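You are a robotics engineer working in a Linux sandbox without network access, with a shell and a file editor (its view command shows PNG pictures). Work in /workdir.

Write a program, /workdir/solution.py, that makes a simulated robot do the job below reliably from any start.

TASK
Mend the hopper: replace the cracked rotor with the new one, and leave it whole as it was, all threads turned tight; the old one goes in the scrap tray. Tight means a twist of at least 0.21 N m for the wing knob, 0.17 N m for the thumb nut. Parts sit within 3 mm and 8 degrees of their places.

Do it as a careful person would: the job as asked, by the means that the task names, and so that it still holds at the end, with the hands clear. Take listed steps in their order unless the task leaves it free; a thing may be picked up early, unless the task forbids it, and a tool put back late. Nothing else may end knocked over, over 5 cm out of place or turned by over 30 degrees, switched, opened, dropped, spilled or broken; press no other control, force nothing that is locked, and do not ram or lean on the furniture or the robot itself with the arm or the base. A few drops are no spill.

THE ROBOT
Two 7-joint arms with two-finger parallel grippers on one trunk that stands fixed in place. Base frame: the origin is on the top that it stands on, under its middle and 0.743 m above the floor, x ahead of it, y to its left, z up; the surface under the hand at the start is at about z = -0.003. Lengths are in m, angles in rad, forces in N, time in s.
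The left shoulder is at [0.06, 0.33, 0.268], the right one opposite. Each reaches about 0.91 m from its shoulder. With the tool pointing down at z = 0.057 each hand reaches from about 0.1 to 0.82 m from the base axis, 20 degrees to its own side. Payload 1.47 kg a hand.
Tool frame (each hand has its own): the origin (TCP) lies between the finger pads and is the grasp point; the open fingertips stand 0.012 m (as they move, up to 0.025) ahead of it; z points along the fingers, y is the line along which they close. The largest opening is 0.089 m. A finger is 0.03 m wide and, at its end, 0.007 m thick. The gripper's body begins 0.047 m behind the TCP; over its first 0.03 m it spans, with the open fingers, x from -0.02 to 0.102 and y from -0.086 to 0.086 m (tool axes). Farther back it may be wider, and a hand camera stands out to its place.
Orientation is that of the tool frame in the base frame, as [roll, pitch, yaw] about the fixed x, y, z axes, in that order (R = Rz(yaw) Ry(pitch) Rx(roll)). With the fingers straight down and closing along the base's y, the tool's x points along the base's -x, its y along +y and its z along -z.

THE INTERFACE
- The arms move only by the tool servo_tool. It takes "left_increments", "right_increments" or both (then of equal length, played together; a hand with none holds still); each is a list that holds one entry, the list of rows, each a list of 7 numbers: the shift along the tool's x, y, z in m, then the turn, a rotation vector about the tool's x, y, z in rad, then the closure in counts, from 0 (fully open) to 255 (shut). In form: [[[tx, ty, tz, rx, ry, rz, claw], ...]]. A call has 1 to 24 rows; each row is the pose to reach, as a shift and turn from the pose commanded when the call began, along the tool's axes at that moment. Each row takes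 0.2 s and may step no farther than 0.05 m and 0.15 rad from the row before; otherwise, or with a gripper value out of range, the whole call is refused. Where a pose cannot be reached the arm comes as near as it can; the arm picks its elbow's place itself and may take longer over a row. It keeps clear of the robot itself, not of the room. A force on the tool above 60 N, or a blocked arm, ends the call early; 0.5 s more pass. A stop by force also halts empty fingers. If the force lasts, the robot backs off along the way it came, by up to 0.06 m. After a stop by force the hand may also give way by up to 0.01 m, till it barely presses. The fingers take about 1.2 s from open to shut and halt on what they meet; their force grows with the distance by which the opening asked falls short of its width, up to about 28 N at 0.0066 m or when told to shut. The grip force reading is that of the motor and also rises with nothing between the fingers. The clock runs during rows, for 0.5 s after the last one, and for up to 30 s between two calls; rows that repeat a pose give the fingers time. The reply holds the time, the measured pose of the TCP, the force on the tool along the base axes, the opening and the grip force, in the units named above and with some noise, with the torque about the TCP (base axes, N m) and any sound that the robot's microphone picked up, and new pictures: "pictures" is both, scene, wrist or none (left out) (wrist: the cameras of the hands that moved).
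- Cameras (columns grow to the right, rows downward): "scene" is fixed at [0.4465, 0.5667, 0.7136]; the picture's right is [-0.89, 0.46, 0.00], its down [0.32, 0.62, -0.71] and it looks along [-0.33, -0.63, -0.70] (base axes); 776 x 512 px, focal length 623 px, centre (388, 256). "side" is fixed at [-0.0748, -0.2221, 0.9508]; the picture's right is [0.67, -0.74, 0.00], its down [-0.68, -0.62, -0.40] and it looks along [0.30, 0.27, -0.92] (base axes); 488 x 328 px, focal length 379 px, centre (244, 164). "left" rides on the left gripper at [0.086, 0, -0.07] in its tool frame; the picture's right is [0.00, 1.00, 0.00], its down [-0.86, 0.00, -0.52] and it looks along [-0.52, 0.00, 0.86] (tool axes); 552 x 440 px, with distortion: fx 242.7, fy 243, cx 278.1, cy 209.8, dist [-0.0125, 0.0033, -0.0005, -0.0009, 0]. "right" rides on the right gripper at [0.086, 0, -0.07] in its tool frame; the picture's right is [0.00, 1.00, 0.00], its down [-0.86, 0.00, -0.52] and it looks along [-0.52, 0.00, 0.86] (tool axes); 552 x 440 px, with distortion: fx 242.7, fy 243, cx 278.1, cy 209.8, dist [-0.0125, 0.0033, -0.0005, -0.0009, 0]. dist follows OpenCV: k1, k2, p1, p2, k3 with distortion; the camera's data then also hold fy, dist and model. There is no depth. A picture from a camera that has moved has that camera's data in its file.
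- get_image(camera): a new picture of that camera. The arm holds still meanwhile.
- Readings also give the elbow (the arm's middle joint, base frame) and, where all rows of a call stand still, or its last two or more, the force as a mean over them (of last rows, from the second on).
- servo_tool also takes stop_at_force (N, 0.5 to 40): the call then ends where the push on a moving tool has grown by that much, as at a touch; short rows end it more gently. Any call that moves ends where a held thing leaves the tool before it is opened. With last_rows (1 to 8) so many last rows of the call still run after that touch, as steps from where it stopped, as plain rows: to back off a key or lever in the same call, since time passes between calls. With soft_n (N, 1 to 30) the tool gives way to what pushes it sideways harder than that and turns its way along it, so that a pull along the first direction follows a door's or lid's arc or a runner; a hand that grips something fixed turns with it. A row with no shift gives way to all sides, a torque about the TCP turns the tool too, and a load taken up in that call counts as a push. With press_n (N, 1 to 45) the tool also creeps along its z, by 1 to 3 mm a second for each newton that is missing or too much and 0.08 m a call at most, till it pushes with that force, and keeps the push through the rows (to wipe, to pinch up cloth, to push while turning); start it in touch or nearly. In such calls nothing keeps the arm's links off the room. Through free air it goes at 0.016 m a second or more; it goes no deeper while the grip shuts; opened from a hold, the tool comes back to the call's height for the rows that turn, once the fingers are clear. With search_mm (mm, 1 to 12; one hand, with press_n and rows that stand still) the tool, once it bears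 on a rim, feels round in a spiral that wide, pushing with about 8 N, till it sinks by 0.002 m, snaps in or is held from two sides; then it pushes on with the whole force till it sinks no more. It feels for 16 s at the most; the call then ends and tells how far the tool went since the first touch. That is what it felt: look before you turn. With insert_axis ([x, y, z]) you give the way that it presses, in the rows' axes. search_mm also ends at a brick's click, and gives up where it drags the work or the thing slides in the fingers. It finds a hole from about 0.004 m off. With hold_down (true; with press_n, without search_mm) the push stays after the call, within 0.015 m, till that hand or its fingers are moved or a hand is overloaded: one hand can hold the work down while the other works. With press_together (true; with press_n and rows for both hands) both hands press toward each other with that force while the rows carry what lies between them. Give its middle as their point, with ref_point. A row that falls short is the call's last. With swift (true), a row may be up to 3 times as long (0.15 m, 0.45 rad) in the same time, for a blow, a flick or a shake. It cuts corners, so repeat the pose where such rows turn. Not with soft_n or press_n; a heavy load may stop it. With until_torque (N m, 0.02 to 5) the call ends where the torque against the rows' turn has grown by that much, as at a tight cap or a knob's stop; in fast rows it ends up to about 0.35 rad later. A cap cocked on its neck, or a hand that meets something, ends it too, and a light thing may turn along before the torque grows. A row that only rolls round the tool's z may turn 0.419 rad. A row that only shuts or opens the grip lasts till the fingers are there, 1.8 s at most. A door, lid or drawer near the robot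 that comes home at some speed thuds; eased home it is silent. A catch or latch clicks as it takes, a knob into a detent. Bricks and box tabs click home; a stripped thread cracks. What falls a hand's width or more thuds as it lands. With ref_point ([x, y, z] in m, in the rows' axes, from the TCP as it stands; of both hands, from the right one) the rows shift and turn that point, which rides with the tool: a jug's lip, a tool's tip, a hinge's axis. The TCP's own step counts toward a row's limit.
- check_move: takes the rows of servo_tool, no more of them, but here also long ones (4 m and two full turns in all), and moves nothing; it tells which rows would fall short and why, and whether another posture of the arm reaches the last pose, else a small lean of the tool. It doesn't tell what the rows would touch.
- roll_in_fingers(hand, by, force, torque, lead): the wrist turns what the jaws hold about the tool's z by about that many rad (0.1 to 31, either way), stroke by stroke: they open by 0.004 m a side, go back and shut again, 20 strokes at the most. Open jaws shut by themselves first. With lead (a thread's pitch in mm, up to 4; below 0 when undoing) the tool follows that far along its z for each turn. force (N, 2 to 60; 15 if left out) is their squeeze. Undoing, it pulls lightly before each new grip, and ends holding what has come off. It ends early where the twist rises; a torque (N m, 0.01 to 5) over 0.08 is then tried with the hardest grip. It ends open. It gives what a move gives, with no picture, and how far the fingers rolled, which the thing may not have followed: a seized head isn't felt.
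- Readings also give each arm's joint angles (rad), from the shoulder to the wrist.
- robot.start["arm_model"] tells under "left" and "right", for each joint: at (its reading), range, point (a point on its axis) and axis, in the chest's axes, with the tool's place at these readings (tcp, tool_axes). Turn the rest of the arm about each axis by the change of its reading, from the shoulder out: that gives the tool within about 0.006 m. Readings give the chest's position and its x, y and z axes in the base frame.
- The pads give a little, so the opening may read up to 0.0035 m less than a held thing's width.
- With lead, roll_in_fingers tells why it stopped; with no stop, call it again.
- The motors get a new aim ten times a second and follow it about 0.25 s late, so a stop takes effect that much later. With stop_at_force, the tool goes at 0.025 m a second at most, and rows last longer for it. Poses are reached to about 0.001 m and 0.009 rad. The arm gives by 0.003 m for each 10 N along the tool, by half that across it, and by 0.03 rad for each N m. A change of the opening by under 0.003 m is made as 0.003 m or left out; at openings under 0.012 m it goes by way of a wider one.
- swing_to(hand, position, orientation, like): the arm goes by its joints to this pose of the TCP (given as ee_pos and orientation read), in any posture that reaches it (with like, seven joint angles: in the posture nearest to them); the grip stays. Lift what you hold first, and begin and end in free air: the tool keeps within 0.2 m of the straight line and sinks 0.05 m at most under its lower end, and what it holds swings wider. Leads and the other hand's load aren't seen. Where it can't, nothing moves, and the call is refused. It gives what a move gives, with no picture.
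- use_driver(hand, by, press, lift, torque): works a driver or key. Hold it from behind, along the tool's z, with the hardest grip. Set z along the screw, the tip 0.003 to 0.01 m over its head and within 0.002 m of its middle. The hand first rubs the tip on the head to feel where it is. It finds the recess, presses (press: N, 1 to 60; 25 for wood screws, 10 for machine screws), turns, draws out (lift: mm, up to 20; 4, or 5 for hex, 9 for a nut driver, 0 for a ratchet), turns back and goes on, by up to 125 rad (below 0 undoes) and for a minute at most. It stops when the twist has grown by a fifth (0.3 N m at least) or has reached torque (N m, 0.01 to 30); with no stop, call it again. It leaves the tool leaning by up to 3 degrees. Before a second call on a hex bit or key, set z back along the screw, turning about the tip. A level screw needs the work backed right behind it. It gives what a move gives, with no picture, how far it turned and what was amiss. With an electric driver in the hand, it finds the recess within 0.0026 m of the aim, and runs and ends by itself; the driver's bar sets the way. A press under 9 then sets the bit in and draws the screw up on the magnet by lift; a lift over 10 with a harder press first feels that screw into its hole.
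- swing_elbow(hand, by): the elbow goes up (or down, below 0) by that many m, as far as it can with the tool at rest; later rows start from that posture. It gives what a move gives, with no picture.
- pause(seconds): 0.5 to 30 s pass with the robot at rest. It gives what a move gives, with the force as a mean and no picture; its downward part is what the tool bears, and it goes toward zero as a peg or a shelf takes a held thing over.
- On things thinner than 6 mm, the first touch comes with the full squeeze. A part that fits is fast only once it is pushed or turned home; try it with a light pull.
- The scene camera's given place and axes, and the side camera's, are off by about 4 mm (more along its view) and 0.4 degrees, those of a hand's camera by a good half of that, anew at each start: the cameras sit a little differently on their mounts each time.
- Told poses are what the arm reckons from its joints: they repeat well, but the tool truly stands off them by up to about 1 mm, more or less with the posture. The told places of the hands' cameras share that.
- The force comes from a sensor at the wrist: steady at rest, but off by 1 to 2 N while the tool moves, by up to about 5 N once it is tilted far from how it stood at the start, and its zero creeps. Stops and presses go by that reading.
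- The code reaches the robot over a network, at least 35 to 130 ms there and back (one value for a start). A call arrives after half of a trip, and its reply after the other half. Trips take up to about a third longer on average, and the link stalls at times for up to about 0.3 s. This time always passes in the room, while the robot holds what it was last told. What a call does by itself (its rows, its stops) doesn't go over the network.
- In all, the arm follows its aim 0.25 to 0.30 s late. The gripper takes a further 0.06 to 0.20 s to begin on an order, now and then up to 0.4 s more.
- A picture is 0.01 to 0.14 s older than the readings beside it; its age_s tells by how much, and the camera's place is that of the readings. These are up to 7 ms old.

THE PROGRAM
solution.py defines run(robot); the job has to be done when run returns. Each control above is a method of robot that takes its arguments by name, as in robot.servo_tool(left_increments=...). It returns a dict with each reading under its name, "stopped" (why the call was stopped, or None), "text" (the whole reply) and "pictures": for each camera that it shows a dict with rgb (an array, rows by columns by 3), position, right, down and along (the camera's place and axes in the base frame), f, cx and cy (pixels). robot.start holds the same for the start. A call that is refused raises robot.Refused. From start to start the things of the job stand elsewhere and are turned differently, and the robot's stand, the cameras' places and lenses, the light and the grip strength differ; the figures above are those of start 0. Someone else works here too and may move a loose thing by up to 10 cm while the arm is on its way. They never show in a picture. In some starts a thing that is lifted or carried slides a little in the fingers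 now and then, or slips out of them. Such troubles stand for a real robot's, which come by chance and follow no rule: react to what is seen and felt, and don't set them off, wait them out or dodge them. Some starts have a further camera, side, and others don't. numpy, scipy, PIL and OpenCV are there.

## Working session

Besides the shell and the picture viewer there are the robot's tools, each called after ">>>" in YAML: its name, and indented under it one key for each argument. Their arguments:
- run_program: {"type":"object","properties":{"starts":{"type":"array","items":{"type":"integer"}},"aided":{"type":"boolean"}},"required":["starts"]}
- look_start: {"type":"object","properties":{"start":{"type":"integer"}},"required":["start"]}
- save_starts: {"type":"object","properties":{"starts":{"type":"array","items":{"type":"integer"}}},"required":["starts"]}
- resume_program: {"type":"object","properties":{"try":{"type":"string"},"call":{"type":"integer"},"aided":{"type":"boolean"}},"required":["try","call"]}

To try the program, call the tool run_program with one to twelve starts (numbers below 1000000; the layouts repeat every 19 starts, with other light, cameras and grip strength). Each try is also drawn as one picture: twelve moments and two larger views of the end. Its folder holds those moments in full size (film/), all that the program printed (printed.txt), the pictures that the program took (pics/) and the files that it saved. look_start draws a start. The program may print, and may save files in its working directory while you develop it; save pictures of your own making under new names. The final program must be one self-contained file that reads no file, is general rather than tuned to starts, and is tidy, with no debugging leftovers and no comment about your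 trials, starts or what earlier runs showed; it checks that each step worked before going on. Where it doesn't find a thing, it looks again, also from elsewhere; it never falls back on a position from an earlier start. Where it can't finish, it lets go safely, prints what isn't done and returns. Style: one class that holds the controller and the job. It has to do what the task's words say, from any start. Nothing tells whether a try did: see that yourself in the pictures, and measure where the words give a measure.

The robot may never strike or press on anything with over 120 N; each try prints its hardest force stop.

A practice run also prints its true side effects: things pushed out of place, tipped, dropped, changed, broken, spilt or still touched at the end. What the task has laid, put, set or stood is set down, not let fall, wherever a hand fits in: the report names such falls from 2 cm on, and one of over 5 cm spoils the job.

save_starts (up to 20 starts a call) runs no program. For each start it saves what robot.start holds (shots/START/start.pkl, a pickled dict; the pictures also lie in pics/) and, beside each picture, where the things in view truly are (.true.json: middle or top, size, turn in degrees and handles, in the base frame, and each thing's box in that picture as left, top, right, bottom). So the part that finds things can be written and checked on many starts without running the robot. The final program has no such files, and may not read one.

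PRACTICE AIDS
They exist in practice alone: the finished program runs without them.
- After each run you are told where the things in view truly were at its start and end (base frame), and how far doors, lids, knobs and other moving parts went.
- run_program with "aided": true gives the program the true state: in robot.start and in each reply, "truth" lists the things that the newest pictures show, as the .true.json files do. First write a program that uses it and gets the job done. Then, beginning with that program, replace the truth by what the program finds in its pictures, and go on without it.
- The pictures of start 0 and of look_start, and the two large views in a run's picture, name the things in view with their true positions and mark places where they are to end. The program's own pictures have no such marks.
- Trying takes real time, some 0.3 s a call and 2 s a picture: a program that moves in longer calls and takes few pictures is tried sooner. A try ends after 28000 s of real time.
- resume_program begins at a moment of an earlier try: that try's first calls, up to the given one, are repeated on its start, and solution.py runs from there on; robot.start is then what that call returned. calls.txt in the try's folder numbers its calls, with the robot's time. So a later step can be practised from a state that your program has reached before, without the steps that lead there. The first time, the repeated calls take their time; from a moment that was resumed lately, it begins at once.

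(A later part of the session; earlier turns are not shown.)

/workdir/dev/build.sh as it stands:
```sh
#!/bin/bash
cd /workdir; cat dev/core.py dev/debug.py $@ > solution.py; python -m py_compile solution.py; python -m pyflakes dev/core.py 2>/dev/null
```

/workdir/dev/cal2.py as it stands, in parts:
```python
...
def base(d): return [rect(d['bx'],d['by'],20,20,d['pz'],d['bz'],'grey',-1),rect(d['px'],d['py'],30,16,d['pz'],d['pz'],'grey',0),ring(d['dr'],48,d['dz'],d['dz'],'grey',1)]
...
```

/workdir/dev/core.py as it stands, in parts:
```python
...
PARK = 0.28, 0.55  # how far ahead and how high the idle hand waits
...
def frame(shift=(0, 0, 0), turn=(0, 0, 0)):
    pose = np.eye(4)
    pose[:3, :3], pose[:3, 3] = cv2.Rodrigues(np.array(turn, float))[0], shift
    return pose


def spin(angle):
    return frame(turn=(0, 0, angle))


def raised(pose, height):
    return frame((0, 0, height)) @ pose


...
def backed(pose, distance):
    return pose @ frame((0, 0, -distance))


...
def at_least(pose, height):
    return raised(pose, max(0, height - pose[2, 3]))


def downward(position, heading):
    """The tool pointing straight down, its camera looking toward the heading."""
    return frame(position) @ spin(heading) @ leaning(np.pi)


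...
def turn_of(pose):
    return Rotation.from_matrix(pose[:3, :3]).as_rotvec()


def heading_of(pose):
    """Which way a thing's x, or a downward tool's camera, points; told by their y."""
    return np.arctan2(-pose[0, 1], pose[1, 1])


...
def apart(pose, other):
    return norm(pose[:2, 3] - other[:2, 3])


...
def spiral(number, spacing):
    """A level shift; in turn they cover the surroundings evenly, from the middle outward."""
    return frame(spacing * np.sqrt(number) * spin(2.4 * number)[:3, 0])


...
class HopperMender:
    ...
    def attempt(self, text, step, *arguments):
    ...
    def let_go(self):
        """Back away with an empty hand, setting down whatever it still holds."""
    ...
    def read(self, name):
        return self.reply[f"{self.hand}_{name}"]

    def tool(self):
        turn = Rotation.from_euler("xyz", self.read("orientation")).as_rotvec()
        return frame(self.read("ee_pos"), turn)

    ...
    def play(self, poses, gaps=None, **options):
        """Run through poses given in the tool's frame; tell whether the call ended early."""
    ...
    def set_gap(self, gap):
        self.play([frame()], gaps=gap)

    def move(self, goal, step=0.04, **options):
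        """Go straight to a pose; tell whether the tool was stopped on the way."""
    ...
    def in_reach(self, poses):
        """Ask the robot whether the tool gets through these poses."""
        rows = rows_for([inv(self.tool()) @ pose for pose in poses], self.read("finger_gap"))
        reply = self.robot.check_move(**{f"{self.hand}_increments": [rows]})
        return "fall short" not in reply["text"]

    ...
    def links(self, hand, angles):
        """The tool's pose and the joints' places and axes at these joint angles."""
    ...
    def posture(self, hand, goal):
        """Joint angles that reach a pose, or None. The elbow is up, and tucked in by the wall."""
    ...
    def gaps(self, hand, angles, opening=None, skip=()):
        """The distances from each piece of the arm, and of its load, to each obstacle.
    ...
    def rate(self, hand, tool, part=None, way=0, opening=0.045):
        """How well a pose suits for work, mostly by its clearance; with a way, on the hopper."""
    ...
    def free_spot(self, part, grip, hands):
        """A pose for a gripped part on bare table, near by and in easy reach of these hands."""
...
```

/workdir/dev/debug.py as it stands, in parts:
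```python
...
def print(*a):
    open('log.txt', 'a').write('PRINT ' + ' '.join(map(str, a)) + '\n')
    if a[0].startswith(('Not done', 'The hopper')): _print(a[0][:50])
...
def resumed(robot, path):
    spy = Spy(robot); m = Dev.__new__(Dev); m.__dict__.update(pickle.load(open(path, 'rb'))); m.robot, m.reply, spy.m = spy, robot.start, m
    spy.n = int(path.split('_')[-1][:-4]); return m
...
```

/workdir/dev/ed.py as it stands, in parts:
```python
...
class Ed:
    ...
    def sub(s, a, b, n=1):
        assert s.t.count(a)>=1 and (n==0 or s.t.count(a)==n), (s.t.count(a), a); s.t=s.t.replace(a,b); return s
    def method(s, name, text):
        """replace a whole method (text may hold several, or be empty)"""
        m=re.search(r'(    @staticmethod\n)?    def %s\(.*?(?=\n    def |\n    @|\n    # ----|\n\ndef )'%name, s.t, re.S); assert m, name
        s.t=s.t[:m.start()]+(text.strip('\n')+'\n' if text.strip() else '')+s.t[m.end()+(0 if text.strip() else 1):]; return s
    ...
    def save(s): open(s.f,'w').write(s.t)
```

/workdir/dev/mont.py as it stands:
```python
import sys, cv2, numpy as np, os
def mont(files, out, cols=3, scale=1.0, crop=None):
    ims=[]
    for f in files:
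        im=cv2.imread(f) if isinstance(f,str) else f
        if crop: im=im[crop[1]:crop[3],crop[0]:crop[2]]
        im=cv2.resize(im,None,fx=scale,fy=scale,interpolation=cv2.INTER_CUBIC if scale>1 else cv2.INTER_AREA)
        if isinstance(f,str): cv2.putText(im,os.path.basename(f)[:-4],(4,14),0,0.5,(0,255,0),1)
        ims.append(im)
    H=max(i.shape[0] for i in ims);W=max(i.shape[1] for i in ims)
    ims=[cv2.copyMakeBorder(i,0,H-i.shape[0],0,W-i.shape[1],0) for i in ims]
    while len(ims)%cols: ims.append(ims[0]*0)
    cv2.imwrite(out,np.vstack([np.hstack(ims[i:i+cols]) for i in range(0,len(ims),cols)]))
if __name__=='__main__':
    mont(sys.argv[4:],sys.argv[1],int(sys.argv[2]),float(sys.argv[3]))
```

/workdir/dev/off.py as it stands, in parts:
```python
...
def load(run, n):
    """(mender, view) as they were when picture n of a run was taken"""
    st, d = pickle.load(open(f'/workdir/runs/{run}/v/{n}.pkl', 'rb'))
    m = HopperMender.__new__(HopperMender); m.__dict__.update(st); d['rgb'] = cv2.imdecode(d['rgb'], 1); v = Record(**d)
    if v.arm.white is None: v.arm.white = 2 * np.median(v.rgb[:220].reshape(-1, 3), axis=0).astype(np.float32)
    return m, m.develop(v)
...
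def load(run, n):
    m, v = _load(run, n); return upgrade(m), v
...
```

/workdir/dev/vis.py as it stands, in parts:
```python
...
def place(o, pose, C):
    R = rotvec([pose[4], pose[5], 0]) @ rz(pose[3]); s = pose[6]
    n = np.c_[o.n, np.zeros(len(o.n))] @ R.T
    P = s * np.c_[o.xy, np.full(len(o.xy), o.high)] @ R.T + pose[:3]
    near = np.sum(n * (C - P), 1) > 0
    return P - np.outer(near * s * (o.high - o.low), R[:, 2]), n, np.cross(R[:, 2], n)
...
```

```bash
cd /workdir; cat dev/debug.py | head -120; cat dev/ed.py; sed -n 1,40p dev/off.py; cat dev/py
```

```text
# ======== development layer ========
import pickle, time, os, sys, traceback
NAMES = {'hopper': 'hopper base', 'bowl': 'hopper bowl', 'new rotor': 'rotor'}
_print = print
def print(*a):
    open('log.txt', 'a').write('PRINT ' + ' '.join(map(str, a)) + '\n')
    if a[0].startswith(('Not done', 'The hopper')): _print(a[0][:50])
class Spy:
    def __init__(s, robot): s.r, s.start, s.Refused, s.n, s.m, s.truth, s.last = robot, robot.start, robot.Refused, 0, None, [], None
    def __getattr__(s, name):
        def call(**kw):
            if s.n > 2500: raise SystemError('watchdog')
            s.n += 1; who = [f.name for f in traceback.extract_stack()[:-1] if f.name not in ('play', 'move', 'picture', 'snap', 'wrapped')][-1]
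            try: r = getattr(s.r, name)(**kw)
            except s.Refused as e: s.m.log(f'  !! {name} refused: {e}'); raise
            h = s.m.hand
            if name == 'get_image': s.truth = r.get('truth', [])
            elif name == 'check_move':
                if 'every row' not in r['text']: s.m.log('  !! check ' + r['text'][:300].replace('\n', ' | '))
            elif name != 'pause':
                st = (r['stopped'] or '').replace('stopped in row', 'SR').replace('the force on the tool changed by as much as was asked', 'force').replace(f' ({h} hand)', '').split('; the commanded')[0]
                ex = [l for l in r['text'].split('\n') if l and not l.startswith(('left_', 'right_', 'stops so', 'chest', 't:', 'stopped', 'head', 'hardest press')) and 'joints allow' not in l]
                R = Rotation.from_euler('xyz', r[h + '_orientation']).as_matrix()
                s.m.log(f"  #{s.n} {r['t']:.0f}s {who} {h[0]} {(np.array(r[h+'_ee_pos'])*1000).round(1).tolist()} y{np.degrees(heading_of(R)):.0f} F{r[h+'_ft_force']} Tz{r[h+'_torque'][2]} g{r[h+'_finger_gap']*1000:.1f}/{r[h+'_gripper_force']} q{r[h+'_joint angles'][2]:.1f}/{r[h+'_joint angles'][6]:.1f} {st} {'!! ' + str(ex) if ex else ''}".replace(', ', ','))
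            return r
        return call
class Dev(HopperMender):
    def __init__(s, robot):
        super().__init__(robot); robot.m = s; s.nview = 0
    def log(s, t):
        with open('log.txt', 'a') as f: f.write(t + '\n')
    def state(s): return {k: v for k, v in s.__dict__.items() if k not in ('robot', 'reply')}
    def attempt(s, text, step, *a):
        s.log(f'== {text} (call {s.robot.n})'); pickle.dump(s.state(), open(f'state_{s.robot.n}.pkl', 'wb'))
        def wrapped(*a):
            try: step(*a)
            except (RuntimeError, s.robot.Refused) as e: s.log(f'!! TROUBLE {e}'); raise
        return super().attempt(text, wrapped, *a)
    def picture(s):
        v = super().picture(); s.nview += 1; v.n = s.nview; v.truth = s.robot.truth
        os.makedirs('v', exist_ok=True); d = dict(v.__dict__); d['rgb'] = cv2.imencode('.png', v.rgb)[1]
        pickle.dump((s.state(), d), open(f'v/{v.n}.pkl', 'wb')); return v
    def err(s, t, v):
        T = [x for x in v.truth if x['name'] == NAMES.get(t.name, t.name) and 'centre' in x]
        if not T: return f'{t.name} at {(t.pose[:3,3]*1000).round()} no truth'
        hgt = t.solids[:, 4].max() * s.scale if t.name != 'wing knob' else 19.7 * s.scale; c = apply(t.pose, np.array([0, 0, hgt / 2]))
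        x = min(T, key=lambda x: norm(c - x['centre'])); p = 360 / t.symmetry
        return f"{t.name} err {((c - x['centre'])*1000).round(1).tolist()} {(np.degrees(heading_of(t.pose)) - x['yaw'] + p/2) % p - p/2:.1f}d tilt {np.degrees(np.arccos(min(1,t.pose[2,2]))):.0f}/{x['tilt']}".replace(', ', ',')
    def fit(s, things, views, *a, **k):
        q = super().fit(things, views, *a, **k); s.qs = getattr(s, 'qs', []) + [round(float(q), 2)]; return q
    def locate(s, t, v, *a, **k):
        s.qs = []; p = t.pose; ok = super().locate(t, v, *a, **k)
        s.log(f" v{v.n} locate {'' if ok else '!! FAILED '}{s.err(t, v)} moved {apart(p, t.pose)*1000:.1f} q{s.qs[:12]}"); return ok
    def see_held(s, v, *a, **k):
        s.qs = []; g = s.grip; r = super().see_held(v, *a, **k); d = (inv(s.grip) - inv(g))[:3, 3]
        s.log(f" v{v.n} held {s.err(s.held, v)} slid {(d*1000).round(1).tolist()} q{s.qs[0]}/{max(s.qs)}/{len(s.qs)}"); return r
    def calibrate(s, views, *a, **k):
        s.qs = []; super().calibrate(views, *a, **k); m = s.arms[s.hand].mount
        s.log(f" cal {s.hand} {s.err(s.base, views[-1])} q{s.qs} table {s.table*1000:.1f} s {s.scale*1000:.3f} mount {(m[:3,3]*1000).round(1)} {np.degrees(turn_of(m)).round(2)}")
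    def wrench(s, *a):
        t = super().wrench(*a); s.log(' twists ' + ' '.join(f'{x*100:.0f}' for x in t)); return t
    def lower_to(s, h):
        r = super().lower_to(h); s.log(f" lower {r*1000:.1f}"); return r
    def choose_grasp(s, part, *a, **k):
        p = super().choose_grasp(part, *a, **k); T = part.pose @ p.grip
        s.log(f" plan {part.name} {p.hand} score {p.score*1000:.0f} head {np.degrees(heading_of(T)):.0f} lean {np.degrees(np.arccos(np.clip(-T[2,2],-1,1))):.0f}"); return p
    def choose_pinch(s, part):
        p = super().choose_pinch(part); T = part.pose @ p.grip; f, R = s.rest(part, p.grip); lean = lambda T: np.degrees(np.arctan2(T[2, 0], -T[2, 2]))
        s.log(f" pinch {part.name} {p.hand} score {p.score*1000:.0f} head {np.degrees(heading_of(T)):.0f} lean {lean(T):.0f}>{lean(R @ p.grip):.0f} tilt {np.degrees(tilt_of(R)):.0f} w{p.opening*1000:.0f}"); return p
    def develop(s, v): s.robot.last = v; return super().develop(v)
    def examine(s, part, place):
        s.qs = []; n = s.nview; t = time.process_time(); ok = super().examine(part, place)
        s.log(f" v{n+1}-{s.nview} examine {(place*1000).round()} {'' if ok else 'NOT '}{s.err(part, s.robot.last)} q{max(s.qs[-10:] or [0])} seated {int(part.seated)} astray {int(part.astray)} {time.process_time()-t:.0f}s"); return ok
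    def track_down(s, part, **k):
        if part.astray: pickle.dump(s.state(), open(f'state_{s.robot.n}.pkl', 'wb')); s.log(f' track {s.robot.n}')
        return super().track_down(part, **k)
def resumed(robot, path):
    spy = Spy(robot); m = Dev.__new__(Dev); m.__dict__.update(pickle.load(open(path, 'rb'))); m.robot, m.reply, spy.m = spy, robot.start, m
    spy.n = int(path.split('_')[-1][:-4]); return m
def run(robot):
    m = Dev(Spy(robot))
    try: m.mend(); m.log('END ' + str([(t['name'], t['centre'], t['tilt']) for c in ('scene', 'left') for t in robot.get_image(camera=c).get('truth', []) if t.get('tilt', 0) > 3]))
    except Exception: m.log(traceback.format_exc()); raise
import re
class Ed:
    def __init__(s, f='/workdir/dev/core.py'): s.f=f; s.t=open(f).read()
    def sub(s, a, b, n=1):
        assert s.t.count(a)>=1 and (n==0 or s.t.count(a)==n), (s.t.count(a), a); s.t=s.t.replace(a,b); return s
    def method(s, name, text):
        """replace a whole method (text may hold several, or be empty)"""
        m=re.search(r'(    @staticmethod\n)?    def %s\(.*?(?=\n    def |\n    @|\n    # ----|\n\ndef )'%name, s.t, re.S); assert m, name
        s.t=s.t[:m.start()]+(text.strip('\n')+'\n' if text.strip() else '')+s.t[m.end()+(0 if text.strip() else 1):]; return s
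    def func(s, name, text):
        m=re.search(r'^def %s\(.*?(?=\n\n(def |class |# ))'%name, s.t, re.S|re.M); assert m, name
        s.t=s.t[:m.start()]+text.strip('\n')+'\n'+s.t[m.end():]; return s
    def save(s): open(s.f,'w').write(s.t)
"""offline helpers"""
import sys; sys.path.insert(0,'/workdir/dev')
import pickle, glob, time
from core import *
from common import truth, start
from mont import mont
class FakeRobot:
    class Refused(Exception): pass
    def __init__(s, st): s.start = start(st)
def old_view(m, p):
    h = p['cam']; cam = frame(p['position']); cam[:3,:3] = np.transpose([p['right'], p['down'], p['along']]); r = p['prev']
    return Record(rgb=p['rgb'], camera=cam, focal=(p['f'], p['fy']), centre=(p['cx'], p['cy']), lens=p['dist'], arm=m.arms[h],
                  tool=frame(r[h+'_ee_pos'], Rotation.from_euler('xyz', r[h+'_orientation']).as_rotvec()), gap=r[h+'_finger_gap'])
def yaw(T): return np.degrees(np.arctan2(T[1,0], T[0,0]))
def draw(m, things, v, k=2, crop=None, text=''):
    im = cv2.resize((255 * (v.rgb[:, :, ::-1] / 255.) ** 0.7).astype(np.uint8), None, fx=k, fy=k, interpolation=cv2.INTER_CUBIC)
    for t in things:
        if t.pose is None: continue
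        M = m.match([t], v, 2); uv = M.edges - M.miss[:, None] * M.across
        for p, w, s, o in zip(uv, M.weights, M.seen, M.miss):
            if s: cv2.circle(im, tuple(((p + .5) * k - .5).round().astype(int)), 1, (0, 255, 0) if w > 0 and abs(o) < .9 else (0, 0, 255), -1)
    if crop: im = im[int(crop[1]*k):int(crop[3]*k), int(crop[0]*k):int(crop[2]*k)].copy()
    cv2.putText(im, text, (3, 14), 0, 0.5, (0, 255, 255), 1)
    return im
def load(run, n):
    """(mender, view) as they were when picture n of a run was taken"""
    st, d = pickle.load(open(f'/workdir/runs/{run}/v/{n}.pkl', 'rb'))
    m = HopperMender.__new__(HopperMender); m.__dict__.update(st); d['rgb'] = cv2.imdecode(d['rgb'], 1); v = Record(**d)
    if v.arm.white is None: v.arm.white = 2 * np.median(v.rgb[:220].reshape(-1, 3), axis=0).astype(np.float32)
    return m, m.develop(v)
def upgrade(m):
    """give an old state the present models"""
    new = {t.name: t for t in (make_base(), make_bowl(), make_knob(), make_nut(1), make_rotor('cracked rotor'), make_rotor('new rotor'))}
    for t in m.things:
        n = new.get(t.name) or make_tray(*abs(t.outline[:, :2]).max(0), t.outline[0, 5])
        for k, x in n.__dict__.items():
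            if k not in t.__dict__ or k in ('outline', 'solids', 'lumps', 'width', 'tip_height', 'grips'): setattr(t, k, x)
    return m
_load = load
def load(run, n):
#!/bin/bash
cd /workdir/dev; PYTHONPATH=$PYTHONPATH:/workdir/dev python "$@"
```

```bash
cd /workdir; sed -n 40,60p dev/off.py; ls runs/039_start140/v | sort -n | tail -3; cat > dev/t40.py <<'E'
from off import *
import os
n = max(int(f[:-4]) for f in os.listdir('/workdir/runs/039_start140/v'))
m, v = load('039_start140', n)
print(v.tool.round(3))
for dz in (-0.08, -0.04, 0, 0.02, 0.04, 0.08, 0.12):
    T = raised(v.tool, dz); q = m.posture('left', T); g = m.gaps('left', q, 0.045)
    print(dz, (g.min(axis=0)[:12] * 1000).round(), g[:, 7:10].argmin(axis=0), len(g), m.links('left', q)[1][4:].round(3).tolist())
m.hand = 'right'
q = m.posture('right', downward((PARK[0], m.arms['right'].points[0, 1], PARK[1]), np.pi)); print(q.round(2)); t, p, a = m.links('right', q); print(p.round(3)); print(a.round(2))
E
dev/py t40.py
```

```text
def load(run, n):
    m, v = _load(run, n); return upgrade(m), v
def showmap(m, text=''):
    im = np.dstack([(m.room > 0) * 200, (m.tall_room > 0) * 200, m.bare * 200]).astype(np.uint8)[::-1, ::-1].copy()
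    for t in m.things:
        c = (np.array(MAP_CELLS) - (t.pose[:2, 3] - MAP_CORNER) / MAP_STEP)[::-1]; cv2.circle(im, tuple(c.astype(int)), int(m.radius(t) / MAP_STEP), (0, 0, 255))
    im = cv2.resize(im, None, fx=1.8, fy=1.8); cv2.putText(im, text, (3, 14), 0, 0.5, (0, 255, 255), 1); return im
33.pkl
34.pkl
35.pkl
[[-0.644 -0.501  0.579  0.179]
 [-0.392  0.865  0.313 -0.078]
 [-0.657 -0.025 -0.753  0.103]
 [ 0.     0.     0.     1.   ]]
-0.08 [ 45.  30. -13. 309. 284.  88.  72. 209.  89.  27.  10. 298.] [30 25 25] 33 [[0.06, -0.097, 0.252], [0.06, -0.097, 0.252], [0.092, -0.125, 0.136]]
-0.04 [ 46.  30. -17. 309. 284.  88.  72. 185.  78.  27.  50. 298.] [31 25 25] 33 [[0.057, -0.094, 0.29], [0.057, -0.094, 0.29], [0.092, -0.125, 0.176]]
0 [ 55.  30. -20. 309. 284.  88.  79. 153.  78.  27.  90. 298.] [31 25 25] 33 [[0.053, -0.092, 0.328], [0.053, -0.092, 0.328], [0.092, -0.125, 0.216]]
0.02 [ 59.  30. -21. 309. 284.  88.  89. 155.  78.  27. 110. 298.] [31 25 25] 33 [[0.052, -0.091, 0.348], [0.052, -0.091, 0.348], [0.092, -0.125, 0.236]]
0.04 [ 60.  34. -21. 309. 284.  88. 109. 157.  78.  27. 130. 298.] [31 25 25] 33 [[0.05, -0.09, 0.367], [0.05, -0.09, 0.367], [0.092, -0.125, 0.256]]
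0.08 [ 86.  65. -22. 309. 284.  88. 149. 149.  78.  27. 170. 298.] [25 25 25] 33 [[0.047, -0.089, 0.405], [0.047, -0.089, 0.405], [0.092, -0.125, 0.296]]
0.12 [126.  81. -22. 309. 284.  88. 189. 111.  78.  27. 210. 298.] [25 25 25] 33 [[0.043, -0.087, 0.443], [0.043, -0.087, 0.443], [0.092, -0.125, 0.336]]
[-0.5  -0.56  0.22  1.53  0.14  2.16 -0.23]
[[ 0.06  -0.33   0.268]
 [ 0.06  -0.33   0.268]
 [-0.077 -0.256  0.516]
 [-0.033 -0.266  0.544]
 [ 0.206 -0.312  0.797]
 [ 0.206 -0.312  0.797]
 [ 0.28  -0.33   0.7  ]]
[[ 0.    0.    1.  ]
 [ 0.48  0.88  0.  ]
 [-0.47  0.25  0.85]
 [ 0.31  0.95 -0.12]
 [ 0.81 -0.19  0.55]
 [ 0.23  0.97 -0.  ]
 [ 0.   -0.   -1.  ]]
```

```bash
cd /workdir; sed -n 320,341p runs/039_start140/log.txt | grep -v "#" | cut -c1-200; sed -n 908,920p dev/core.py; cat > dev/t40.py <<'E'
from off import *
m, v = load('039_start140', 34)
m.reply = {'left_joint angles': m.posture('left', v.tool), 'right_joint angles': np.zeros(7), 'left_finger_gap': 0.022}
print(m.held.name, m.rate('left', raised(v.tool, -0.05)))
k = m.knob; k.pose = frame((0.15, 0.005, 0.03)) @ frame(-k.pose[:3, 3]) @ k.pose
t = time.time(); p = m.free_spot(k, m.grip, {'left'}); print(time.time() - t, (p @ m.grip).round(3), m.rate('left', p @ m.grip))
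E
dev/py t40.py
```

```text
 v26-31 examine [191.  99.  57.] wing knob err [-1.4,1.2,0.1] -76.8d tilt 92/87 q0.36 seated 0 astray 1 7s
 pinch wing knob left score 1 head -6 lean 52>-21 tilt 91 w33
 v32 locate wing knob err [-0.3,1.2,0.1] -79.2d tilt 92/87 moved 0.6 q[0.74]
 v33 locate wing knob err [-0.7,0.2,0.1] -78.6d tilt 92/87 moved 1.0 q[0.56, 0.07, 0.17, 0.25, 0.14, 0.23]
 v34 held wing knob err [1.2,-0.7,1.3] 86.7d tilt 91/88 slid [0.5, -0.9, -0.2] q0.44/0.52/5
 track 395
                                  np.full(len(solids), heading_of(thing.pose))])
        return np.vstack(rows)

    def stand(self):
        """The robot's mast, and then the arms' pedestals, as solids."""
        mast = [solid(0.065, -1, 0.075), solid(0.04, -1, 0.12, at=(0.055, 0)), solid(0.03, -1, 2)]
        return np.array(mast + [solid(radius, -1, top, at=arm.points[0, :2])
                                for arm in self.arms.values()
                                for radius, top in ((0.06, 0.34), (0.085, 0.012))])

    @staticmethod
    def on_map(grid, points):
        cells = (points[:, :2] - MAP_CORNER).T / MAP_STEP
wing knob 0.029962553019036716
0.02919745445251465 [[-0.809 -0.5    0.308  0.183]
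 [-0.467  0.866  0.178 -0.077]
 [-0.356  0.    -0.934  0.026]
 [ 0.     0.     0.     1.   ]] 0.029963596528414693
```

```bash
cd /workdir; cp dev/core.py dev/core_039.py; cat > dev/x40.py <<'E'
from ed import Ed
e = Ed()
e.sub('''def rows_for(poses, gaps):''', '''def between(start, goal, shares):
    way = inv(start) @ goal
    return [start @ frame(share * way[:3, 3], share * turn_of(way)) for share in shares]


def rows_for(poses, gaps):''')
e.sub('''            shift, turn = way[:3, 3], turn_of(way)
            count = 1 + int(max(norm(shift) / step, norm(turn) / 0.14))
            shares = np.arange(1, min(count, 24) + 1) / count
            if self.play([frame(share * shift, share * turn) for share in shares], **options):
''', '''            count = 1 + int(max(norm(way[:3, 3]) / step, norm(turn_of(way)) / 0.14))
            shares = np.arange(1, min(count, 24) + 1) / count
            if self.play(between(frame(), way, shares), **options):
''')
e.sub('''            way = inv(first) @ last
            path = [self.posture(self.hand, first @ frame(share * way[:3, 3], share * turn_of(way)))
                    for share in np.linspace(0, 1, 16)]
''', '''            poses = between(first, last, np.linspace(0, 1, 16))
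            path = [self.posture(self.hand, pose) for pose in poses]
''')
e.method('withdraw', '''
    def withdraw(self):
        """Rise straight up or, where the robot itself is in the way, somewhat to one side."""
        if not self.held:
            self.set_gap(max(self.read("finger_gap"), self.opening))
        start = self.tool()
        for number in range(16):
            goal = spiral(number, 0.03) @ at_least(raised(start, 0.001), self.table + 0.19)
            if self.in_reach(between(start, goal, np.linspace(0.2, 1, 5))):
                self.move(goal, step=0.02, stop_at_force=15)
                return
        raise RuntimeError("the arm finds no way up")
''')
e.sub('''                if load:
                    raise
            else:''', '''                if load:
                    raise
                self.let_go()
            else:''')
e.sub('''        lift = part.lead_in * self.scale + 0.028
        clear = at_least(backed(start, 0 if seated else lift), start[2, 3] + lift)
''', '''        if part is self.bowl and not seated and apart(part.pose, self.base.pose) < 0.04:
            inward = (self.base.pose - part.pose)[:2, 3]  # its lip may lie under the knob's wings
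            self.move(frame((*0.6 * inward, 0.006)) @ start, stop_at_force=4)
        lift = part.lead_in * self.scale + 0.028
        clear = at_least(backed(self.tool(), 0 if seated else lift), start[2, 3] + lift)
''')
e.sub('at_least(raised(start, 0.001), self.table + 0.19)', 'at_least(start, self.table + 0.19)')
e.save()
E
dev/py x40.py
cat > dev/e22.py <<'E'
def run(robot):
    m = resumed(robot, '/workdir/runs/039_start140/state_395.pkl')
    m.attempt('knob', m.set_aside, m.knob)
    m.attempt('scrap', m.scrap, m.old)
E
cat > dev/e23.py <<'E'
def run(robot):
    m = resumed(robot, '/workdir/runs/039_start137/state_587.pkl')
    m.attempt('bowl', m.install, m.bowl)
E
dev/build.sh dev/e22.py; sed -n '393,397p' runs/039_start140/calls.txt | cut -c1-150
```

```text
393 786.6 s servo_tool
394 787.7 s pause
395 787.7 s get_image
396 789.5 s servo_tool
397 790.8 s servo_tool
```

>>> resume_program:
  try: "039_start140"
  call: 395
  aided: true

```text
start 140: the program ran to its end; ended at 921 s after 102 calls; force stops 0; side effects: none; picture: runs/040_start140/film.png
truly, at the start (base frame, m): hopper base middle [0.33, 0.131, 0.037], turned -96.0 degrees; rotor middle [0.178, 0.371, 0.004], turned -68.0 degrees; hopper bowl middle [0.33, 0.131, 0.086], turned -96.0 degrees; wing knob middle [0.33, 0.131, 0.083], turned -96.0 degrees; thumb nut middle [0.342, 0.237, 0.058], turned -96.0 degrees; thumb nut middle [0.318, 0.026, 0.058], turned -96.0 degrees; cracked rotor middle [0.33, 0.131, 0.059], turned -96.0 degrees; scrap tray top [0.341, -0.181, -0.004], turned -83.0 degrees; leaflet middle [0.564, 0.2, 0.123], turned -76.0 degrees; scrap tray middle [0.341, -0.181, 0.003], turned -83.0 degrees
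truly, at the end (base frame, m): hopper base middle [0.33, 0.132, 0.037], turned -96.0 degrees; rotor middle [0.178, 0.371, 0.004], turned -68.0 degrees; hopper bowl middle [0.342, 0.541, 0.03], turned -30.0 degrees; wing knob middle [0.234, -0.036, 0.002], turned 21.0 degrees; thumb nut middle [0.342, 0.32, -0.001], turned 126.0 degrees; thumb nut middle [0.281, -0.041, -0.001], turned 98.0 degrees; cracked rotor middle [0.341, -0.182, 0.008], turned -113.0 degrees; scrap tray top [0.341, -0.181, -0.004], turned -83.0 degrees; scrap tray middle [0.341, -0.181, 0.003], turned -83.0 degrees; insulating tape middle [0.685, -0.321, 0.001], turned -83.0 degrees; leaflet middle [0.564, 0.2, 0.123], turned -76.0 degrees
```

```bash
cd /workdir; head -30 runs/040_start140/log.txt | cut -c1-220; dev/build.sh dev/e23.py
```

```text
== knob (call 395)
 track 395
  #396 790s set_gap l [178.8,-77.9,103.4] y30 F[0.1,0.3,-1.6] Tz-0.06 g88.8/0.1 q0.0/-0.6  
  #397 791s swing l [178.8,-77.9,103.4] y30 F[0.1,0.3,-1.4] Tz-0.06 g88.8/0.0 q0.0/-0.6  !! ['left hand out of reach,approached as far as the arm can: row 1 (row 1: the arm would meet the other arm; short by 0.019 m and 
  #398 792s set_gap l [178.8,-77.9,103.4] y30 F[0.0,0.1,-1.5] Tz-0.05 g88.8/0.0 q0.0/-0.6  
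  !! check left hand would fall short: row 1, 2, 3, 4, 5 (row 1: the arm would meet the other arm; short by 0.016 m and 0.0 rad; no clear posture reaches the last pose from here; it does with the tool turned by [-0.175, 
  !! check left hand would fall short: row 1, 2, 3, 4, 5 (row 1: the arm would meet the other arm; short by 0.017 m and 0.0 rad; another posture of the arm reaches the last pose)
  !! check left hand would fall short: row 1, 2, 3, 4, 5 (row 1: the arm would meet the other arm; short by 0.018 m and 0.0 rad; no clear posture reaches the last pose from here; it does with the tool turned by [-0.175, 
  #403 797s withdraw l [210.3,-37.4,181.2] y30 F[-0.2,0.1,-1.4] Tz-0.06 g88.8/0.1 q1.4/-0.7  
  #404 798s set_gap l [210.4,-37.6,181.2] y30 F[-0.2,0.2,-1.6] Tz-0.06 g88.8/0.0 q1.4/-0.7  
  #406 799s withdraw l [210.4,-37.6,181.2] y30 F[-0.2,0.1,-1.5] Tz-0.07 g88.8/0.0 q1.4/-0.7  
  #407 800s set_gap l [210.4,-37.6,181.2] y30 F[-0.3,0.1,-1.5] Tz-0.07 g88.8/0.1 q1.4/-0.7  
  #408 802s swing l [185.9,-85.8,140.9] y60 F[-0.3,0.4,-0.6] Tz-0.04 g88.8/0.1 q0.1/-0.7  
  #409 803s swing l [186.9,-85.8,100.8] y60 F[-0.1,0.0,-0.7] Tz-0.03 g88.8/0.1 q0.1/-0.6  
  #412 805s set_gap l [186.9,-85.7,101.0] y60 F[-0.1,0.2,-0.5] Tz-0.04 g88.8/0.1 q0.1/-0.6  
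  #414 807s glide l [203.6,-86.4,101.0] y121 F[0.2,0.4,-0.4] Tz-0.02 g88.8/0.0 q-0.0/0.2  
  #415 808s glide l [204.9,-85.7,101.2] y120 F[0.0,0.3,-0.5] Tz-0.03 g88.8/0.0 q-0.0/0.1  
  #418 810s set_gap l [204.8,-85.7,101.1] y120 F[-0.1,0.1,-0.4] Tz-0.03 g88.8/0.1 q-0.0/0.1  
  #420 812s glide l [213.9,-70.5,101.0] y-180 F[-0.2,0.0,-0.1] Tz-0.03 g88.8/0.1 q-0.1/0.9  
 v36-38 examine [195. -70.  11.] wing knob err [-0.1,1.7,0.6] -72.0d tilt 84/87 q0.4 seated 0 astray 1 4s
 pinch wing knob left score 9 head 125 lean 52>-18 tilt 14 w54
  #423 819s set_gap l [213.6,-70.8,100.9] y180 F[-0.1,-0.3,0.0] Tz-0.04 g54.0/0.0 q-0.1/0.9  
  #425 820s glide l [213.4,-70.2,115.8] y180 F[-0.1,-0.1,-0.2] Tz-0.03 g54.0/0.1 q-0.1/1.0  
  #426 823s glide l [188.6,-8.6,116.0] y125 F[-0.9,-0.8,-0.9] Tz0.09 g54.0/0.1 q0.3/2.9  
  #427 824s glide l [189.0,-8.1,63.4] y125 F[-1.0,-0.7,-0.6] Tz0.1 g54.0/0.1 q0.3/3.0  
 v39 locate wing knob err [-0.9,0.9,0.6] -70.9d tilt 84/87 moved 1.0 q[0.65, 0.26, 0.08, 0.29, 0.0, 0.03]
  #431 827s reach_for l [204.2,-31.4,41.3] y126 F[-1.1,-0.8,-0.7] Tz0.11 g54.0/0.1 q0.3/3.0  
  #432 829s reach_for l [219.2,-54.9,20.4] y126 F[-1.0,-1.0,-0.8] Tz0.12 g54.0/0.0 q0.3/2.9  
 v40 locate wing knob err [-1.3,1.0,0.6] -71.3d tilt 84/87 moved 0.4 q[0.59, 0.13, 0.23, 0.07, 0.06, 0.0]
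  #435 831s settle l [219.1,-54.6,20.4] y126 F[-1.1,-0.9,-1.1] Tz0.13 g54.0/0.0 q0.3/2.9  
```

>>> resume_program:
  try: "039_start137"
  call: 587
  aided: true

```text
start 137: the program ran to its end; ended at 1344 s after 84 calls; force stops 0; side effects: none; picture: runs/041_start137/film.png
truly, at the start (base frame, m): hopper base middle [0.229, 0.064, 0.038], turned -147.0 degrees; rotor middle [0.332, 0.302, 0.006], turned 177.0 degrees; hopper bowl middle [0.229, 0.064, 0.086], turned -147.0 degrees; wing knob middle [0.229, 0.064, 0.083], turned -147.0 degrees; thumb nut middle [0.316, 0.121, 0.059], turned -147.0 degrees; thumb nut middle [0.141, 0.008, 0.059], turned -147.0 degrees; cracked rotor middle [0.229, 0.064, 0.06], turned -147.0 degrees; scrap tray top [0.314, -0.238, -0.003], turned -87.0 degrees; leaflet middle [0.557, -0.035, 0.127], turned -81.0 degrees; scrap tray middle [0.314, -0.238, 0.004], turned -87.0 degrees; oil can middle [0.621, 0.568, 0.09], turned -67.0 degrees; insulating tape middle [0.648, -0.402, 0.003], turned -87.0 degrees
truly, at the end (base frame, m): hopper base middle [0.229, 0.064, 0.038], turned -147.0 degrees; rotor middle [0.229, 0.065, 0.06], turned 93.0 degrees; hopper bowl middle [0.229, 0.063, 0.086], turned 33.0 degrees; wing knob middle [0.229, 0.064, 0.084], turned 153.0 degrees; thumb nut middle [0.346, -0.062, 0.003], turned -19.0 degrees; thumb nut middle [0.2, -0.1, 0.001], turned -149.0 degrees; cracked rotor middle [0.315, -0.237, 0.01], turned -147.0 degrees; scrap tray top [0.314, -0.238, -0.003], turned -87.0 degrees; leaflet middle [0.557, -0.035, 0.127], turned -82.0 degrees; scrap tray middle [0.314, -0.238, 0.004], turned -87.0 degrees
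```

```bash
cd /workdir; grep -v "set_gap\|glide\|swing" runs/041_start137/log.txt | head -24 | cut -c1-170; sed -n '/def candidates/,/return \[(best/p' dev/core.py
```

```text
== bowl (call 587)
 track 587
 v54 locate hopper err [-0.2,0.2,-0.8] -0.2d tilt 0/0 moved 0.6 q[0.57, 0.57, 0.25, 0.15, 0.14, 0.15]
 v54-56 examine [229.  64.  86.] bowl err [0.4,0.1,-0.7] 0.4d tilt 5/5 q0.84 seated 0 astray 1 34s
 plan bowl left score 29 head 33 lean 5
 v57 locate bowl err [0.8,0.4,-0.7] 0.6d tilt 5/5 moved 0.5 q[0.81]
  #608 1234s reach_for l [176.0,145.4,161.5] y34 F[0.8,0.6,-0.3] Tz-0.01 g23.6/0.0 q0.3/-1.8  
  #609 1236s reach_for l [178.3,141.6,127.4] y34 F[1.2,0.3,0.1] Tz0.0 g23.6/0.0 q0.3/-1.8  
 v58 locate bowl err [0.9,0.4,-0.7] 0.7d tilt 5/5 moved 0.1 q[0.61, 0.61, 0.07, 0.11, 0.04, 0.07]
  #612 1238s settle l [177.7,142.1,127.7] y34 F[0.7,1.1,0.0] Tz-0.01 g23.6/0.1 q0.3/-1.8  
  #614 1241s take l [182.5,134.0,130.8] y34 F[0.8,1.0,-0.3] Tz-0.02 g5.9/27.7 q0.3/-1.8 SR 1: force 
  #615 1244s take l [180.6,137.4,172.6] y34 F[0.9,0.8,-1.3] Tz-0.01 g5.9/27.2 q0.3/-1.8  
 v59 held bowl err [-0.3,0.3,-1.3] -0.5d tilt 0/1 slid [-0.8, -0.4, -0.0] q0.58/0.66/56
  #622 1254s touch_down l [277.4,339.7,87.0] y90 F[1.0,0.8,-0.7] Tz0.0 g5.9/27.5 q-0.1/-1.5  
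  #623 1256s touch_down l [278.6,339.3,74.7] y90 F[0.6,0.3,-0.9] Tz0.01 g5.9/27.0 q-0.1/-1.5 SR 9: force 
  #625 1259s release l [278.0,338.8,154.5] y90 F[0.8,0.7,-0.1] Tz0.0 g22.9/0.1 q-0.1/-1.5  
 track 627
 v61-63 examine [340. 340.  31.] bowl err [-0.2,0.2,-0.8] -0.4d tilt 0/0 q0.72 seated 0 astray 0 31s
 plan bowl left score 29 head -90 lean 0
 v64 locate bowl err [-0.1,0.2,-0.8] -0.1d tilt 0/0 moved 0.0 q[1.0]
  #652 1317s reach_for l [402.1,338.8,110.6] y-90 F[0.8,0.3,-0.3] Tz0.01 g22.9/0.1 q0.5/1.4  
  #653 1319s reach_for l [402.4,338.9,74.5] y-90 F[0.9,0.3,-0.2] Tz0.01 g22.9/0.1 q0.5/1.4  
 v65 locate bowl err [-0.1,-0.2,-0.8] -0.1d tilt 0/0 moved 0.3 q[0.8]
  #657 1324s take l [402.5,338.8,117.7] y-90 F[1.0,0.7,-1.1] Tz0.01 g5.9/27.3 q0.5/1.4  
    def candidates(self, things, views, span, step=0.002):
        """The level motions, up to span, that lay the outlines best along edges, with scores."""
        _, tops, normals, colours, _ = self.outline(things)
        origin = things[0].pose[:3, 3]
        spokes, normals = (tops - origin)[:, :2] @ (1, 1j) / step, normals[:, :2] @ (1, 1j)
        rim, half = int(abs(spokes).max()) + 2, int(span / step)
        grid = np.moveaxis(np.indices([2 * (rim + half) + 1] * 2), 0, -1) - rim - half
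        cells, kinds = origin[:2] + step * grid, np.c_[tops[:, 2].round(3), colours]
        layers, layer_of = np.unique(kinds, axis=0, return_inverse=True)
        fields = np.zeros((len(layers), *cells.shape[:2]), np.complex64)
        for (field, (height, colour)), view in product(zip(fields, layers), views):
            flat, seen = self.flatten(view, cells, height)
            down, right = np.gradient(cv2.GaussianBlur(flat[..., int(colour)], (0, 0), 1))
            slope = (down + 1j * right) * ndimage.binary_erosion(seen, iterations=2)
            field += slope ** 2 / (abs(slope) ** 2 + 0.015 ** 2)
        count = int(np.ceil(2 * np.pi / things[0].symmetry * rim / 2))
        turns = (np.arange(count) - count // 2) * 2 * np.pi / things[0].symmetry / count
        scores = np.zeros((count, 2 * half + 1, 2 * half + 1), np.float32)
        for score, rotor in zip(scores, np.exp(1j * turns)):
            for layer, spoke, normal in zip(layer_of.ravel(), spokes * rotor, normals * rotor):
                row, column = rim + round(spoke.real), rim + round(spoke.imag)
                window = fields[layer, row:row + len(score), column:column + len(score)]
                score += (window * np.complex64(np.conj(normal) ** 2)).real
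        best = scores.max(axis=0)
        peaks = np.argwhere(best == ndimage.maximum_filter(best, 9))
        peaks = sorted(map(tuple, peaks), key=lambda peak: -best[peak])[:5]
        return [(best[peak], frame((*step * (np.array(peak) - half), 0))
```

```bash
cd /workdir; cat > dev/x41.py <<'E'
from ed import Ed
e = Ed()
e.sub('''                part.pose = frame((*view.tool[:2, 3], self.table))
''', '''                part.pose = frame((*view.tool[:2, 3], self.table)) @ spin(heading_of(last))
''')
e.sub('''        found = []
        for level, tilt in product((0.002, 0.012, 0.025, 0.04, 0.055, 0.07), [frame(), *tilts]):
            part.pose = frame((*place[:2], self.table + level)) @ tilt
''', '''        found, turn = [], spin(heading_of(part.pose))
        for level, tilt in product((0.002, 0.012, 0.025, 0.04, 0.055, 0.07), [frame(), *tilts]):
            part.pose = frame((*place[:2], self.table + level)) @ tilt @ turn
''')
e.save()
E
dev/py x41.py; dev/build.sh; cat dev/sm.py
```

```text
"""sm.py NNN : compact summary of a batch"""
import sys,glob,re
for f in sorted(glob.glob(f'/workdir/runs/{sys.argv[1]}*/log.txt'),key=lambda f:int(re.findall(r'start(\d+)',f)[0])):
    L=open(f).read().split('\n'); out=[]; n=0
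    for l in L:
        k=re.match(r'  #(\d+)',l); n=k[1] if k else n
        if l.startswith('!! TROUBLE'): out.append(l[11:].replace('the ','')[:38])
        elif 'heard' in l: out.append(f'#{n} '+l.split('heard')[1][:12])
        elif 'refused' in l or 'out of reach,' in l or 'Error' in l or 'leant' in l or 'Letting go' in l or l.startswith('DROP'): out.append(f'#{n} '+l.split('!!')[-1][:60])
        elif l.startswith('END') and l!='END []': out.append(l)
        k=re.search(r'(v\d+) held (.*) err (\S+) (\S+)d tilt (\S+) slid (\[.*\]) (.*)',l)
        if k and (max(map(abs,eval(k[3])))>1.9 or max(map(abs,eval(k[6])))>2.5): out.append(' '.join(k.groups()).replace(', ',','))
    o=[]
    for x in out:
        if o and o[-1][0]==x: o[-1][1]+=1
        else: o.append([x,1])
    tw=[l.split()[1:] for l in L if l.startswith(' twists')]; tw=[t for t in tw if max(map(int,t[-6:]))>8]
    print(re.findall(r'start(\d+)',f)[0]+':','; '.join(x+(f' x{c}' if c>1 else '') for x,c in o[:14]))
    if len(sys.argv)>2: print('    low',' '.join(l.split()[1] for l in L if l.startswith(' lower'))[:150],'| tw',' / '.join(f'({len(t)}) '+' '.join(t[-5:]) for t in tw))
```

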